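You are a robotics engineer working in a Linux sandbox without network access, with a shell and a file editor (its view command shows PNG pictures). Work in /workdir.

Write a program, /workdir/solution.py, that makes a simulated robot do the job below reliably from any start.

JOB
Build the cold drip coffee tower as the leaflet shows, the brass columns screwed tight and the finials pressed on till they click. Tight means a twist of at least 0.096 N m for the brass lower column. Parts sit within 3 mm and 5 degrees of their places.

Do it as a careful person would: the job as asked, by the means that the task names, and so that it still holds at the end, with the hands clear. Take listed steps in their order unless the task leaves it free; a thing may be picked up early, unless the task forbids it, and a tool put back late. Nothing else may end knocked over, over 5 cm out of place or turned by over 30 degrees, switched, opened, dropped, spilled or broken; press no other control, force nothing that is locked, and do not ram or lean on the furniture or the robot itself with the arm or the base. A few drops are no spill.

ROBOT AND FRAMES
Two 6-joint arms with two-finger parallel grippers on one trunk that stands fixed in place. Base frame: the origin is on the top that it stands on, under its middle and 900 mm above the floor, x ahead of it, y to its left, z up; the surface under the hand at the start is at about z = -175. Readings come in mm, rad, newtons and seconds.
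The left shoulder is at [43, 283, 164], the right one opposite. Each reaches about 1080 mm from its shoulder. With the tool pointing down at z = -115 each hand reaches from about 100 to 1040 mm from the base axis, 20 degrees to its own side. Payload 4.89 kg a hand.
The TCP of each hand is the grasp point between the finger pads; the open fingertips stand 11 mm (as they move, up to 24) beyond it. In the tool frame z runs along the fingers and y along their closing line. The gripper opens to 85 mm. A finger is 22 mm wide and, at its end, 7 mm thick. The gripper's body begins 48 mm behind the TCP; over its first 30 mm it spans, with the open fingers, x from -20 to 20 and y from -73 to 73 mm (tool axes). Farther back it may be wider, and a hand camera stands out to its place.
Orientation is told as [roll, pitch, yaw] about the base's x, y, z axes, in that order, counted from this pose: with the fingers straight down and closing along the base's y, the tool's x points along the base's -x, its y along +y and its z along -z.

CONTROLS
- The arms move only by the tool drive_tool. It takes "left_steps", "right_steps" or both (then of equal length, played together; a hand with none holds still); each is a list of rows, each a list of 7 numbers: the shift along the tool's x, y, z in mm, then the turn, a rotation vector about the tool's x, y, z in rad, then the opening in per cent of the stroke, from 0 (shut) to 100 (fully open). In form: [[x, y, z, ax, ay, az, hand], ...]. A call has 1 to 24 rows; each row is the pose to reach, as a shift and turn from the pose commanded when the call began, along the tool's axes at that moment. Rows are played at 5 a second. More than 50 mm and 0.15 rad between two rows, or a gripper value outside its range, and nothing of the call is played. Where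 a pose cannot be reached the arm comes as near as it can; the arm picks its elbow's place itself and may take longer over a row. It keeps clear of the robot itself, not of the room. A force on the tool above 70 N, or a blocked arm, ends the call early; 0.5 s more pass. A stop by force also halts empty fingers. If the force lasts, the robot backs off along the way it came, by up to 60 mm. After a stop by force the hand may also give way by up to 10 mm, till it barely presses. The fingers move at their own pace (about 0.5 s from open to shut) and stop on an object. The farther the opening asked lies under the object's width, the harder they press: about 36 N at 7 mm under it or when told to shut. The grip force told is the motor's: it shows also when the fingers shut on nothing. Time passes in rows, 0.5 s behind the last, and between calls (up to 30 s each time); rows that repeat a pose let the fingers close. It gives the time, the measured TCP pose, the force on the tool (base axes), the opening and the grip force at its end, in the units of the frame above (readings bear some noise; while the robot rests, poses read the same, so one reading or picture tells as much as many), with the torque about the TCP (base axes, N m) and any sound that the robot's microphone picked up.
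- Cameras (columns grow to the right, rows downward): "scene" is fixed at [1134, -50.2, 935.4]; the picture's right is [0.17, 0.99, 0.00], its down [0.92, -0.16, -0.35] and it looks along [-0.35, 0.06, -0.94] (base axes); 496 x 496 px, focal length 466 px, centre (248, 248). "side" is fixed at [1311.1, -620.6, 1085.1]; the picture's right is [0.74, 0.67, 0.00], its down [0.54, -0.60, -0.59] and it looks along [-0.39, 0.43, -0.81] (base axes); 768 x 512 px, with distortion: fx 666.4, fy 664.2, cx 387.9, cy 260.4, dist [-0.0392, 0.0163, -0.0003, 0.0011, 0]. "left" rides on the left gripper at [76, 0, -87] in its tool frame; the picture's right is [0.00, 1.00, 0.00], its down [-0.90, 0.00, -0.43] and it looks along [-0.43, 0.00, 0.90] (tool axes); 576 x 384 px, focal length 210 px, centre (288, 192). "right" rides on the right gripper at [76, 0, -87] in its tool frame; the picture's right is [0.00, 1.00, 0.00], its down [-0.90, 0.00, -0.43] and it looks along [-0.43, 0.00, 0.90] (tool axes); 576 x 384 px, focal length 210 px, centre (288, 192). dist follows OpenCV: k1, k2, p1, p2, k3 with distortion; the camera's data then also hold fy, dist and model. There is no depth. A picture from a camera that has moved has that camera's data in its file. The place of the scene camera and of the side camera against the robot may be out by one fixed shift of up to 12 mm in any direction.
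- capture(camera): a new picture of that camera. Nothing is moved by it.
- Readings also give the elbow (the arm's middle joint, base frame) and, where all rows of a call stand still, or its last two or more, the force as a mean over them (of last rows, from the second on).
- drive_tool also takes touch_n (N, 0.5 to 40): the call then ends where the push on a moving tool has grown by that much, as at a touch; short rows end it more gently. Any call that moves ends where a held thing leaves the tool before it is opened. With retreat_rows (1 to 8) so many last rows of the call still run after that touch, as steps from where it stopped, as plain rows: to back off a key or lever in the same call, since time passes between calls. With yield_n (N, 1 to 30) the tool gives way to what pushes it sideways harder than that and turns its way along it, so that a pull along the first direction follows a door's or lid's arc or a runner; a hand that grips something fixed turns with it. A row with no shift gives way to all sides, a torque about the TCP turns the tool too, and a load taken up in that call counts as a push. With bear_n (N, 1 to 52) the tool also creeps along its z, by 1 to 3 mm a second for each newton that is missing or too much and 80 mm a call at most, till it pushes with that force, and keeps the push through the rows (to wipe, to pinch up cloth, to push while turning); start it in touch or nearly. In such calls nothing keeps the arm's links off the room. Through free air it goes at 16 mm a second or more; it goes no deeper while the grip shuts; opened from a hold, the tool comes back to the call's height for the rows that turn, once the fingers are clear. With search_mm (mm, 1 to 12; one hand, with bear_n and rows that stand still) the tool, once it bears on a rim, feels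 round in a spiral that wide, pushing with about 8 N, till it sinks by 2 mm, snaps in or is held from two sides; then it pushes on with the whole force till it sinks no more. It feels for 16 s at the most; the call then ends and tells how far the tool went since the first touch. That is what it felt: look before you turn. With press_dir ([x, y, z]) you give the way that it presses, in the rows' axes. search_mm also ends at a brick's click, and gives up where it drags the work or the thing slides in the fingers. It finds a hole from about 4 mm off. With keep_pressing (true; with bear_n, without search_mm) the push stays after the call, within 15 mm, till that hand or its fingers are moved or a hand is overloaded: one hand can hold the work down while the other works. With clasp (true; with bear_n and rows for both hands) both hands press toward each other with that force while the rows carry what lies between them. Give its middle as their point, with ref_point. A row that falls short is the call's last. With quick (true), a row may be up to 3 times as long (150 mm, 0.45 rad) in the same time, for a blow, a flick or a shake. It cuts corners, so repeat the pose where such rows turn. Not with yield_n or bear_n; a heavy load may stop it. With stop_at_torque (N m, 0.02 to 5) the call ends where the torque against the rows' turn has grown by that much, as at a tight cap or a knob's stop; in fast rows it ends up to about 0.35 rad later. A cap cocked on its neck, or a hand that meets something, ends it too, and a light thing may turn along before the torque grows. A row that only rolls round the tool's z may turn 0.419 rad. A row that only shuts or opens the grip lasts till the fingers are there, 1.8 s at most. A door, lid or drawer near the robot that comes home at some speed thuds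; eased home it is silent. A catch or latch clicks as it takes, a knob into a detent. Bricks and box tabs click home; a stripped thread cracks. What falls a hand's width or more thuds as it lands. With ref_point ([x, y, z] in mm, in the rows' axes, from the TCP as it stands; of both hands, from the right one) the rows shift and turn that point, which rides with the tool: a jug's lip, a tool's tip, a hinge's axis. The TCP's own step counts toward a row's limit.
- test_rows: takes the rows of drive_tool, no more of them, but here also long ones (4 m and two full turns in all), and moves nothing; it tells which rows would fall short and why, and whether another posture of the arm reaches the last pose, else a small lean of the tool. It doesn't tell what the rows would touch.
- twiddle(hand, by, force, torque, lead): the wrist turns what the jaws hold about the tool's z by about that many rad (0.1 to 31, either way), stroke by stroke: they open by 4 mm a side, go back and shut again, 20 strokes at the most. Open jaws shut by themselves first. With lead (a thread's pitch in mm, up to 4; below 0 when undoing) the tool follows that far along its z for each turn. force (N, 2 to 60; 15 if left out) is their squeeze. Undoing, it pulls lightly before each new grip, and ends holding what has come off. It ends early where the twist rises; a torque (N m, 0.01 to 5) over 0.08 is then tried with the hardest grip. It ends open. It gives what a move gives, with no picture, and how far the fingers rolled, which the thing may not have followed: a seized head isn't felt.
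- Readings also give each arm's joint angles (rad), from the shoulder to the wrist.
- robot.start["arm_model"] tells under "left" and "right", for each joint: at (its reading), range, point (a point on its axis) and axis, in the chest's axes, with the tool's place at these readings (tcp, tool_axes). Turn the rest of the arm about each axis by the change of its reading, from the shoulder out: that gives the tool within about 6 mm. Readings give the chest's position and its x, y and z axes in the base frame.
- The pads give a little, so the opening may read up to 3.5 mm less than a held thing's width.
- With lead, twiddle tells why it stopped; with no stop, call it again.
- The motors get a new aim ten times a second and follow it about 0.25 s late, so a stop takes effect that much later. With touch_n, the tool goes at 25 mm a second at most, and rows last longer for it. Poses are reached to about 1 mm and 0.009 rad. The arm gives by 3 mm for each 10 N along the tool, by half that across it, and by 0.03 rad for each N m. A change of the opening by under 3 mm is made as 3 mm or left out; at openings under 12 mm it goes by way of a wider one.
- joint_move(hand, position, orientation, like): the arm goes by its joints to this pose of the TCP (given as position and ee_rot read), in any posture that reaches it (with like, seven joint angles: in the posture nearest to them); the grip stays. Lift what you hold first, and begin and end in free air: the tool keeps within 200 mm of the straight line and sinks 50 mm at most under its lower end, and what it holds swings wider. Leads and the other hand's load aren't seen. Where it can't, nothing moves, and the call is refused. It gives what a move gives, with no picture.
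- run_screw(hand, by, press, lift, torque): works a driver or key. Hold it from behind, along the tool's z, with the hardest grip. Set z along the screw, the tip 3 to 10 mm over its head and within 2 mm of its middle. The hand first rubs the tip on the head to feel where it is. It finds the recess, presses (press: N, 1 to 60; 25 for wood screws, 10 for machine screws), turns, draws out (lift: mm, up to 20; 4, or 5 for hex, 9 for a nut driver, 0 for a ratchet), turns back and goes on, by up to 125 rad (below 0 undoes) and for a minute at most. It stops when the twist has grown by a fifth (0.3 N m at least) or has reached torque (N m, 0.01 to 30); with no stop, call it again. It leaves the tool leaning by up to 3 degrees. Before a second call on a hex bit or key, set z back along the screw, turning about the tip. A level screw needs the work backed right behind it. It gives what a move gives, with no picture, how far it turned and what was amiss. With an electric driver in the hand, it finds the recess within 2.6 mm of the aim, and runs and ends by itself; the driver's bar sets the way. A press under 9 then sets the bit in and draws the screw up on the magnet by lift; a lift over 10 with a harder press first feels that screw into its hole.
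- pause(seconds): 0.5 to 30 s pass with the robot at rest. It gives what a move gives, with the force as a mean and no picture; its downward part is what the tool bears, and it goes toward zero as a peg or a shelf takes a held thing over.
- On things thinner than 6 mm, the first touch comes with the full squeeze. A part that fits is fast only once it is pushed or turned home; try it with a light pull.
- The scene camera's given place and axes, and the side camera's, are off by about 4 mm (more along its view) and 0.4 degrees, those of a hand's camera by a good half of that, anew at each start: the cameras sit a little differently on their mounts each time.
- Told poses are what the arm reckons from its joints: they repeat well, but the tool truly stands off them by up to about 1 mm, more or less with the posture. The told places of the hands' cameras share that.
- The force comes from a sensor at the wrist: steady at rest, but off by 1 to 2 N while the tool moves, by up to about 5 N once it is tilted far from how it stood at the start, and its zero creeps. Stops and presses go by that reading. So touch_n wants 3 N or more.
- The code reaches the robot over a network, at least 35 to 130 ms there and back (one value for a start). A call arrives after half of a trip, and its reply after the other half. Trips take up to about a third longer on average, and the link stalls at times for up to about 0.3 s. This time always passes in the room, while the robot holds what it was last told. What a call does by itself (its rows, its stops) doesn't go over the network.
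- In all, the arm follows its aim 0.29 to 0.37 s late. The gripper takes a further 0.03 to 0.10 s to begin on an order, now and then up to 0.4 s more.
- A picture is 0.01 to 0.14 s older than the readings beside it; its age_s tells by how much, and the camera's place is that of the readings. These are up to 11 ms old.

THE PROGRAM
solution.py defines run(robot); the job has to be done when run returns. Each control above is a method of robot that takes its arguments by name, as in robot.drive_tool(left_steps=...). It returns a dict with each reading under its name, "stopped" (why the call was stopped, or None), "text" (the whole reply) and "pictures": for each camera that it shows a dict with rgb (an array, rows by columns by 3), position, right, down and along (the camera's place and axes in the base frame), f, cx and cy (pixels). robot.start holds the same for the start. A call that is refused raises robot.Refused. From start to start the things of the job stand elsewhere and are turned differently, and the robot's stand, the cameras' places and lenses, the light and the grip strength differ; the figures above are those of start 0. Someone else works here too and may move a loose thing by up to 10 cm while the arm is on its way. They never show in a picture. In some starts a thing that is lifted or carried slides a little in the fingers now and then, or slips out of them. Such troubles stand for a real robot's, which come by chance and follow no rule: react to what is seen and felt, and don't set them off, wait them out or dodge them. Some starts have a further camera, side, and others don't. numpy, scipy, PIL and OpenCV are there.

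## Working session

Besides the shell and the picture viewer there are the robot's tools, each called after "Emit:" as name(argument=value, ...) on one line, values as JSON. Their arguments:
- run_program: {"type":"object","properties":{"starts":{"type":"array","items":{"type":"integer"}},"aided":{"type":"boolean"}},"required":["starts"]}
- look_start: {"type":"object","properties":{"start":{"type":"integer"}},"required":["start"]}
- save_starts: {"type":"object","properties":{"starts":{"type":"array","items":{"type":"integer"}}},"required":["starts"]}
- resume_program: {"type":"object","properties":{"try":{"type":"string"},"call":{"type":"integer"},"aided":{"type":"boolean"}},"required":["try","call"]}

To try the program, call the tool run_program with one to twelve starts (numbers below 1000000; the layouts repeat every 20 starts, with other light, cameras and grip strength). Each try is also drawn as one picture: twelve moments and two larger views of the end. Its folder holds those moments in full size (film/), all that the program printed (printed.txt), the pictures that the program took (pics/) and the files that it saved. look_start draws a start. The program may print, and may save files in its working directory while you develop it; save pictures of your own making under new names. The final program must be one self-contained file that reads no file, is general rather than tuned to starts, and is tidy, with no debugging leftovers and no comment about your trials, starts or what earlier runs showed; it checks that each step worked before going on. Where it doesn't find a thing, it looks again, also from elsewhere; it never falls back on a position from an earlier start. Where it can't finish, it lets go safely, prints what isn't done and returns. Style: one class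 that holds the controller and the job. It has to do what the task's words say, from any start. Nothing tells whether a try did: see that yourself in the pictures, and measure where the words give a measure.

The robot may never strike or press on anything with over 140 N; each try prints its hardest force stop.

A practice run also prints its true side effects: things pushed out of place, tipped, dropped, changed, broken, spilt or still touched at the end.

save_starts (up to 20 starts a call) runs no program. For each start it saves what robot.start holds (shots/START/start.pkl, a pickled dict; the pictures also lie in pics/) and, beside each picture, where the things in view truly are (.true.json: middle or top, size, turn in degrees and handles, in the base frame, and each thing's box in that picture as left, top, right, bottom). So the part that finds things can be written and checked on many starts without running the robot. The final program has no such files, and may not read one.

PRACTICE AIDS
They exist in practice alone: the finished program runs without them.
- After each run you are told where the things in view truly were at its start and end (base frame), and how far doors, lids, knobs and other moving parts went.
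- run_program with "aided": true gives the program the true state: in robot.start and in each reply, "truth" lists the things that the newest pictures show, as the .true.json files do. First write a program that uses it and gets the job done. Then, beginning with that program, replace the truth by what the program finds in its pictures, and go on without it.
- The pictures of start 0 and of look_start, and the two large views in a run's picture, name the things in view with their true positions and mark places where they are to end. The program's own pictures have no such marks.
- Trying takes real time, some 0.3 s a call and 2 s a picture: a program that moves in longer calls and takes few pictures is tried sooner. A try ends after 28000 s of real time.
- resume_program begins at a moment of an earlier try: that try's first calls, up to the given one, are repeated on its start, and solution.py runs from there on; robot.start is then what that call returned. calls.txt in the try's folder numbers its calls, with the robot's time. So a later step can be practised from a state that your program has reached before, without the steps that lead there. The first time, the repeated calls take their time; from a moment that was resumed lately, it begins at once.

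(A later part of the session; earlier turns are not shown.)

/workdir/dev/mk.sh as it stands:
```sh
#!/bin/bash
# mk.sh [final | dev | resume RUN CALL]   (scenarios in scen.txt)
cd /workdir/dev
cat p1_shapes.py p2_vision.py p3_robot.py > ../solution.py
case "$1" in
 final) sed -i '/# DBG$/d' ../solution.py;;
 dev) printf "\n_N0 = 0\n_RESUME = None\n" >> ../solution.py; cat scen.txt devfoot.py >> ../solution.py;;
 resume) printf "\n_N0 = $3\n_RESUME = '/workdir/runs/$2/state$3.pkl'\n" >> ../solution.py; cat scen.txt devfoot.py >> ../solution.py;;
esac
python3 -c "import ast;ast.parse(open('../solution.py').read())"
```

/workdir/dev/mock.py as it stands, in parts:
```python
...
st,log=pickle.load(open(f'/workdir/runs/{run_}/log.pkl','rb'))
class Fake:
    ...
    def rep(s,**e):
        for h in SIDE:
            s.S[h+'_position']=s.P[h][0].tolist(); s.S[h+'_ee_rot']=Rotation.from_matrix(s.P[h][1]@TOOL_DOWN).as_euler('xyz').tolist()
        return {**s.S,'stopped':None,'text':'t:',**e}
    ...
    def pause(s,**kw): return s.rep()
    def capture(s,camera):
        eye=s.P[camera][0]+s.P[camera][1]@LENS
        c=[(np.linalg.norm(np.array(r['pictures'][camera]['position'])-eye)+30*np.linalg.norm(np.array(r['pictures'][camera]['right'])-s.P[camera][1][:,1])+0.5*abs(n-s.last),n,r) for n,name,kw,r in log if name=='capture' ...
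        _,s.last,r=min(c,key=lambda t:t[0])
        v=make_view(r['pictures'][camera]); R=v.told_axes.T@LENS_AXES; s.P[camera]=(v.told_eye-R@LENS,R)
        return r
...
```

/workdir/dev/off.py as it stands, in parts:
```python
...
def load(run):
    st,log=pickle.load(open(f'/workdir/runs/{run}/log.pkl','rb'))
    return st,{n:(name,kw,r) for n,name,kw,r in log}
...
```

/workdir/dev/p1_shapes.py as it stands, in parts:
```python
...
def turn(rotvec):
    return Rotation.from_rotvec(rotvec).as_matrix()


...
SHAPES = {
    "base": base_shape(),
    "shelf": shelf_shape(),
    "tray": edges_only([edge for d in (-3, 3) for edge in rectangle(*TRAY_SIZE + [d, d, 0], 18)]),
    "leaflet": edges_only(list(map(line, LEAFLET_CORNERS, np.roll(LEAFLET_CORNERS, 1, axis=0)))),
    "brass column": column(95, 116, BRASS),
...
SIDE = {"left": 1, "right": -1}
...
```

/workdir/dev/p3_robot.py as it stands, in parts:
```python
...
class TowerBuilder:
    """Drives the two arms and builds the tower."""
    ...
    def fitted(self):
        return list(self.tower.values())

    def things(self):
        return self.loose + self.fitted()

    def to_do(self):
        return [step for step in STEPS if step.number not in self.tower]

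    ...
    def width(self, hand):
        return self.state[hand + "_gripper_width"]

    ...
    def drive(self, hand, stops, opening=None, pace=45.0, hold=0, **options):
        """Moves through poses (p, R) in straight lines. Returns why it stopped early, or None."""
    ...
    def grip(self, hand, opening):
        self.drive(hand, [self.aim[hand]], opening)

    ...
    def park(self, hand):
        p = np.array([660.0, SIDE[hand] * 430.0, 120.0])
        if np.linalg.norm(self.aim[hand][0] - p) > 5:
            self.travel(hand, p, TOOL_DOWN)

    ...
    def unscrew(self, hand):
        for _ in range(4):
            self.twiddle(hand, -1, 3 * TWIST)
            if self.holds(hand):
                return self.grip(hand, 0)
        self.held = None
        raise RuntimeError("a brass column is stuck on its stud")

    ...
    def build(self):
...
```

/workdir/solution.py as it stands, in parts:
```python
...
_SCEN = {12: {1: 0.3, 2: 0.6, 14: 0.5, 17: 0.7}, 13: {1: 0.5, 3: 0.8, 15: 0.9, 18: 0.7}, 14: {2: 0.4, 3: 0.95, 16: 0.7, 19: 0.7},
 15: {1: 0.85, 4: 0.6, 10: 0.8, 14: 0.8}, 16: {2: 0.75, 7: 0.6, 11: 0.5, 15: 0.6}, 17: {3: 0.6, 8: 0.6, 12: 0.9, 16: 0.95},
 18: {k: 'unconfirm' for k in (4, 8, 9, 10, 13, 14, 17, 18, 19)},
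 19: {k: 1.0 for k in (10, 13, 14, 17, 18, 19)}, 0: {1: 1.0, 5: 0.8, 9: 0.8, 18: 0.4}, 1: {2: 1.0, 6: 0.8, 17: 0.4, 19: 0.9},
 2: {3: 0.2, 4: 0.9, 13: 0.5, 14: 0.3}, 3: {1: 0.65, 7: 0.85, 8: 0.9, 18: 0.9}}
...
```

```bash
cd /workdir; cat > dev/devfoot.py <<'EOF'


# ================================================================ development harness
import pickle as _pk, time as _tm, traceback as _tb, sys as _sys, builtins as _bi
_LAY = [[669,-48],[684,-48],[715,-118],[659,-76],[730,-69],[779,-84],[757,-57],[748,-54],[672,-100],[708,-86],[713,-51],[775,-89],[713,-73],[768,-15],[665,1],[700,-113],[669,-132],[770,-23],[758,-55],[769,-95]]
_dbg = None
def print(*a, **k):
    _bi.print(*a, file=_dbg); _dbg.flush()
    if str(a[0]).startswith(('Stopped', 'The tower', 'A finial', '!!')): _bi.print(*a)
class _Proxy:
    def __init__(s, r):
        s._r = r; s.start = r.start; s.Refused = r.Refused; s.n = _N0; s.log = []; s.drop = None; s.b = None
    def raw(s, name, **kw):
        r = getattr(s._r, name)(**kw); s.n += 1
        s.log.append((s.n, name, kw, r))
        extra = [l for l in r['text'].split('\n') if ('out of reach' in l or not l.startswith(('left', 'right', 'chest', 't:', 'fingers rolled', 'strokes'))) and name != 'capture' and 'changed by as much' not in l]
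        if extra: print('      #%d' % s.n, name, [e[:130] for e in extra])
        if name == 'capture':
            print('      pic #%d' % s.n)
            b = s.b; lite = lambda t: (t.kind, t.p, t.R)
            r['_known'] = dict(tower=[lite(t) for t in b.fitted()], keys=list(b.tower), loose=[lite(t) for t in b.loose], held=b.held and lite(b.held), mount=dict(b.mount), table_z=b.table_z)
        return r
    def __getattr__(s, name):
        def call(**kw):
            if name == 'drive_tool' and s.drop is not None:
                key = [k for k in kw if k.endswith('_steps')][0]; rows = kw[key]; k = int(s.drop * (len(rows) - 1)); s.drop = None
                wide = min(100, (s.b.width(key[:-6]) + 10) / .85)
                rows = rows[:k] + [r[:6] + [wide] for r in (rows[k:] + rows[-1:])[:2]]
                s.raw(name, **{key: rows[:24]})
                r = dict(s.raw(name, **{key: [[0] * 7]})); r['stopped'] = 'harness drop'
                print('!! dropped at', r[key[:-6] + '_position'], 'call', s.n)
                return r
            return s.raw(name, **kw)
        return call
def run(robot):
    global _dbg
    _dbg = open('debug.txt', 'w')
    px = _Proxy(robot); b = px.b = TowerBuilder(px); t0 = _tm.time(); c0 = _tm.process_time()
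    base = [t['centre'][:2] for t in robot.start.get('truth', []) if 'base' in t['name']]
    lay = int(np.argmin(np.linalg.norm(np.array(_LAY) - base[0], axis=1))) if base else -1
    scen = dict(_SCEN.get(lay if not _RESUME else 'resume', {})); print('!! layout', lay, scen)
    keep = ('aim', 'opening', 'mount', 'table_z', 'fixtures', 'loose', 'tower', 'held', 'mislaid', 'felt', 'sounds')
    old = {k: getattr(b, k) for k in ('fit', 'attempt', 'carry', 'confirm', 'screw', 'calibrate', 'survey', 'park')}
    def fit(step):
        print('--- step', step.number, step.kind, 'call', px.n, 't', b.state['t'], 'real %.0f cpu %.0f' % (_tm.time() - t0, _tm.process_time() - c0))
        if step.number > scen.get('stop', 99): raise RuntimeError('dev stop')
        b.tries = 0
        old['fit'](step)
        if b.tries > 1: print('!! step', step.number, step.kind, 'took', b.tries, 'attempts')
    def attempt(step):
        b.tries += 1; b.now = step.number
        _pk.dump({k: vars(b)[k] for k in keep}, open('state%d.pkl' % px.n, 'wb'))
        print(' -- attempt', b.tries, 'call', px.n)
        return old['attempt'](step)
    def carry(hand, step):
        if isinstance(scen.get(step.number), float): px.drop = scen.pop(step.number)
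        return old['carry'](hand, step)
    def confirm(hand, step, seat):
        k = step.number; old['confirm'](hand, step, seat)
        if scen.get(k) == 'unconfirm' and k in b.tower:
            scen.pop(k); del b.tower[k]
    def screw(hand, gap):
        k = b.now; ok = old['screw'](hand, gap)
        if scen.get(k) == 'torque':
            b.grip(hand, 0); r = px.raw('pause', seconds=1); print('!! torque0', r[hand + '_ft_torque'], r[hand + '_ee_rot'])
            sign = -1
            for i in range(12):
                p, R = b.aim[hand]; b.drive(hand, [(p, R @ turn([0, 0, sign * 0.012]))], hold=2)
                print('!! torque', i, b.state[hand + '_ft_torque'], b.state[hand + '_ee_rot'])
        if scen.get(k) == 'unscrew':
            scen.pop(k); b.unscrew(hand); return False
        return ok
    b.fit, b.attempt, b.carry, b.confirm, b.screw = fit, attempt, carry, confirm, screw
    try:
        if _RESUME:
            vars(b).update(_pk.load(open(_RESUME, 'rb')))
            for t in b.things(): t.shape = SHAPES[t.kind]
            step = b.to_do()[0]; b.tries = 0
            for _ in range(10):
                if step.number not in b.tower: b.attempt(step)
            if step.number not in b.tower: raise RuntimeError('resume failed')
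            for _ in range(25):
                if b.to_do(): b.fit(b.to_do()[0])
            for h in SIDE: b.park(h)
        else:
            b.build()
    except Exception:
        print('!!', _tb.format_exc())
    print('!! end call', px.n, 'sim %.0f real %.0f cpu %.0f' % (b.state['t'], _tm.time() - t0, _tm.process_time() - c0))
    _pk.dump((robot.start, px.log), open('log.pkl', 'wb'))
EOF
python3 - <<'EOF'
import re
s=open('/workdir/dev/mock.py').read()
s=s.replace("""    def capture(s,camera):
""","""    def capture(s,camera):
        if camera=='scene': return s.rep(pictures={'scene':st['pictures']['scene']})
""")
open('/workdir/dev/mock.py','w').write(s)
EOF
cat dev/off.py dev/t4.py; ls runs | tail -15; dev/mk.sh dev; time python3 dev/mock.py $(ls runs | grep 013 | sed -n 2p); head -80 /tmp/mock/debug.txt
```

```text
"""offline helpers"""
import pickle, numpy as np, cv2, sys
sys.path.insert(0,'/workdir')
src=''.join(open('/workdir/dev/'+f).read() for f in ('p1_shapes.py','p2_vision.py','p3_robot.py'))
exec(src)
from view import mont
def load(run):
    st,log=pickle.load(open(f'/workdir/runs/{run}/log.pkl','rb'))
    return st,{n:(name,kw,r) for n,name,kw,r in log}
def getview(L,n,mount):
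    hand=L[n][1]['camera']; pic=L[n][2]['pictures'][hand]
    v=make_view(pic,mount); v.R=v.told_axes.T@LENS_AXES; v.p=v.told_eye-v.R@LENS; v.rgb=pic['rgb']
    m=n
    while hand+'_gripper_width' not in L[m][2]: m-=1
    for low,high in finger_boxes(L[m][2][hand+'_gripper_width']): cover(v,grid(*zip(low,high))@v.R.T+v.p)
    return v
def overlay(v,items,others=(),s=5,half=(75,60),centre=None,cols=((0,255,0),(255,0,255),(0,255,255),(255,0,0))):
    im=cv2.resize(v.rgb[...,::-1].copy(),None,fx=s,fy=s,interpolation=cv2.INTER_CUBIC)
    for k,it in enumerate(items):
        P,T=outline(it,v.eye,[o for o in others if o is not it]); uv=project(v,P); fr=pixels(v.free,uv)>0
        for (a,b),f in zip(uv,fr):
            if f: cv2.circle(im,(int((a+.5)*s),int((b+.5)*s)),1,cols[k%len(cols)],-1)
    c=project(v,items[0].p+items[0].R@(items[0].shape.height/2*UP)) if centre is None else centre
    x0=int(np.clip(c[0]-half[0],0,576-2*half[0]))*s; y0=int(np.clip(c[1]-half[1],0,384-2*half[1]))*s
    return im[y0:y0+2*half[1]*s,x0:x0+2*half[0]*s]
def known(L,n):
    k=L[n][2]['_known']; mk=lambda t: thing(*t)
    return Record(tower=[mk(t) for t in k['tower']],loose=[mk(t) for t in k['loose']],held=k['held'] and mk(k['held']),mount=k['mount'],table_z=k['table_z'])
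def kview(L,n):
    return getview(L,n,known(L,n).mount[L[n][1]['camera']])
def caps(L,a,b): return [n for n in range(a,b+1) if n in L and L[n][0]=='capture']
exec(open('/workdir/dev/off.py').read())
import time
class Rb: 
    start=pickle.load(open('/workdir/shots/0/start.pkl','rb'))
def builder(run,call):
    b=TowerBuilder(Rb); vars(b).update(pickle.load(open(f'/workdir/runs/{run}/state{call}.pkl','rb')))
    for t in b.loose+b.tower: t.shape=SHAPES[t.kind]
    return b
if __name__=='__main__':
    st,L=load('011_start115')
    for n in caps(L,50,58):
        K=known(L,n)
        if K.held:
            b=builder('011_start115',46); b.held=K.held; b.measure_held(kview(L,n),True)
    b=builder('011_start116',123); b.felt=[]; b.loose=[i for i in b.loose]
    posts=b.obstacles(); print(len(posts))
    for kind in ('brass column','finial','lid','cup','valve','carafe','funnel','filter'):
      hand=HANDLING[kind].hand
      for tl in SHAPES[kind].tilts[1:]:
        out=[]
        t0=time.time()
        for az in range(-180,180,60):
            it=resting(kind,leaning(np.radians(az),tl),np.array([470,-170,b.table_z]))
            seq=''
            for k in range(3):
                g=roomiest(hand,grasps_across(it),posts)
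                held=moved(it,-g.p@g.R,g.R.T,np.zeros(3)); b.aim[hand]=g.p,g.R
                spot=b.free_spot(hand,posts)
                d=roomiest(hand,set_downs(held,g.width,spot),posts)
                R=d.R@held.R; low=bottom_of(moved(held,d.p,d.R,np.zeros(3)))-b.table_z
                seq+='[L%d r%d>L%d r%d t%d d%d]'%(np.degrees(tilt(g.R@TOOL_DOWN)),g.room,np.degrees(tilt(d.R@TOOL_DOWN)),d.room,np.degrees(tilt(R)),low)
                if will_stand(it.shape,tilt(R)): break
                rest=min(it.shape.tilts[1:],key=lambda a:abs(a-tilt(R)))
                it=resting(kind,leaning(bearing(R[:,2]),rest),spot)
            out.append(seq)
        print(kind,round(np.degrees(tl)),'%.0fs'%(time.time()-t0),' '.join(out))
012_start129
012_start130
012_start131
013_start132
013_start133
013_start134
013_start135
013_start136
013_start137
013_start138
013_start139
013_start140
013_start141
013_start142
013_start143
!! layout 13 {1: 0.5, 3: 0.8, 15: 0.9, 18: 0.7}
!! dropped at [732.8759579668961, -110.9628242603148, 55.6023403199527] call 38
Stopped: the brass column could not be brought to its place. Not fitted: brass column, brass column, brass column, carafe, funnel, shelf, cup, filter, spreader, black column, black column, black column, shelf, finial, finial, finial, chamber, valve, lid
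!! end call 405 sim 0 real 194 cpu 192
!! layout 13 {1: 0.5, 3: 0.8, 15: 0.9, 18: 0.7}
      pic #3
leaflet [ 468.  204. -175.] -0.22
      pic #5
      pic #7
      pic #9
      pic #11
      pic #13
right calibrated [ 3.9230e-01 -2.6858e+00 -1.8848e+00  1.0000e-04  2.7000e-03  2.4000e-03] [ 767.7  -14.8 -174.7] 0.87
      pic #15
tray right (array([ 717.2, -286.6, -174.7]), np.float64(0.0))
  stock brass column [ 604.8 -205.  -170.7] 0.86
  stock black column [ 675.  -204.9 -170.7] 0.87
  stock black column [ 674.9 -374.7 -170.7] 0.87
  stock brass column [ 604.8 -374.7 -170.7] 0.82
  stock brass column [ 604.8 -290.  -170.7] 0.8
  stock spreader [ 820.3 -290.  -170.7] 0.86
  stock filter [ 820.4 -375.1 -170.7] 0.82
  stock black column [ 675.1 -290.2 -170.7] 0.71
  stock lid [ 819.7 -204.9 -170.7] 0.79
  stock finial [ 750.1 -199.9 -170.7] 0.8
  stock funnel [ 750.3 -380.1 -170.7] 0.78
  stock finial [ 638.7 -349.9 -170.7] 0.73
  stock finial [ 708.  -284.2 -170.7] 0.7
      pic #18
      pic #20
      pic #22
      pic #24
      pic #26
left calibrated [-4.0270e-01 -4.0660e-01  1.4483e+00  1.0000e-03  6.2000e-03  1.4000e-03] [ 768.3  -14.7 -175.3] 0.92
      pic #28
tray left (array([ 730.1,  294.9, -174.7]), np.float64(-0.088))
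  stock shelf [ 653.9  248.5 -158.7] 0.96
  stock shelf [ 807.6  345.3 -158.7] 0.94
  stock carafe [ 636.   390.6 -170.7] 0.88
  stock valve [ 837.7  202.8 -170.7] 0.88
  stock chamber [ 765.7  208.6 -170.7] 0.84
  stock cup [ 710.7  383.8 -170.7] 0.83
--- step 1 brass column call 28 t 0.0 real 24 cpu 24
 -- attempt 1 call 28
      pic #31
take brass column [ 604.6 -205.  -170.7] 0.81 yaw 0.0 lean 0 room 10.0 cost 0.0 None
  width 17.6 None
      pic #35
  held [ 0.9  0.3 85.3] was [ 1.   0.  85.2] tilt [-0.  -0.4  0. ] 0.71 
carry brass column yaw 0.0 room 12.0
!! dropped at [732.8759579668961, -110.9628242603148, 55.6023403199527] call 38
aside [560.9 -60.2 -89.5] yaw 0.0 lean 0 part tilt 0.2 room 10.0 cost 0.7
  down [ 0. -0. -6.] 12.600000000000005
 -- attempt 2 call 45
      pic #47
  hunches [([600.0, -59.0, -113.0], 0, 0.75, 14)]
      pic #49
      pic #51
      pic #53
      pic #55
      pic #57
  examined brass column [ 600.7  -59.1 -117.1] tilt 0.0 az -129 bottom -175.1 trust 0.83 5 views
      pic #59
take brass column [ 600.8  -59.1 -175.1] 0.35 yaw 0.0 lean 0 room 10.0 cost 0.0 None
  width 17.6 None
      pic #63
  held [-0.5  0.2 84.7] was [-0.2  0.  84.7] tilt [ 0. -0. -0.] 0.66 
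carry brass column yaw 0.0 room 12.0
      pic #66
  held [-0.7  0.2 84.8] was [-0.5  0.2 84.7] tilt [-0.  0. -0.] 0.81 
  tower [-0.3 -0.1  0. ] 0.003 0.87
  part base [ 768.   -14.9 -174.7] [-0.  0.] -1.318 0.86
  touch None [ 0. -0. -8.] [0.0, 0.0, 0.0]
  twiddle 18 torque asked [782.5 -73.1 -78. ] 17.6
      pic #74
  tower [0.2 0.2 0. ] 0.007 0.67
  part brass column [ 786.1  -71.9 -154.7] [2.6 0.8] 0.007 0.48
 -- attempt 3 call 74
      pic #76
      pic #78
      pic #80
      pic #82
      pic #84
  examined brass column [ 776.5  -67.3 -124.5] tilt 0.0 az -29 bottom -182.5 trust 0.0 5 views
real	3m14.891s
user	3m7.672s
sys	0m5.521s
```

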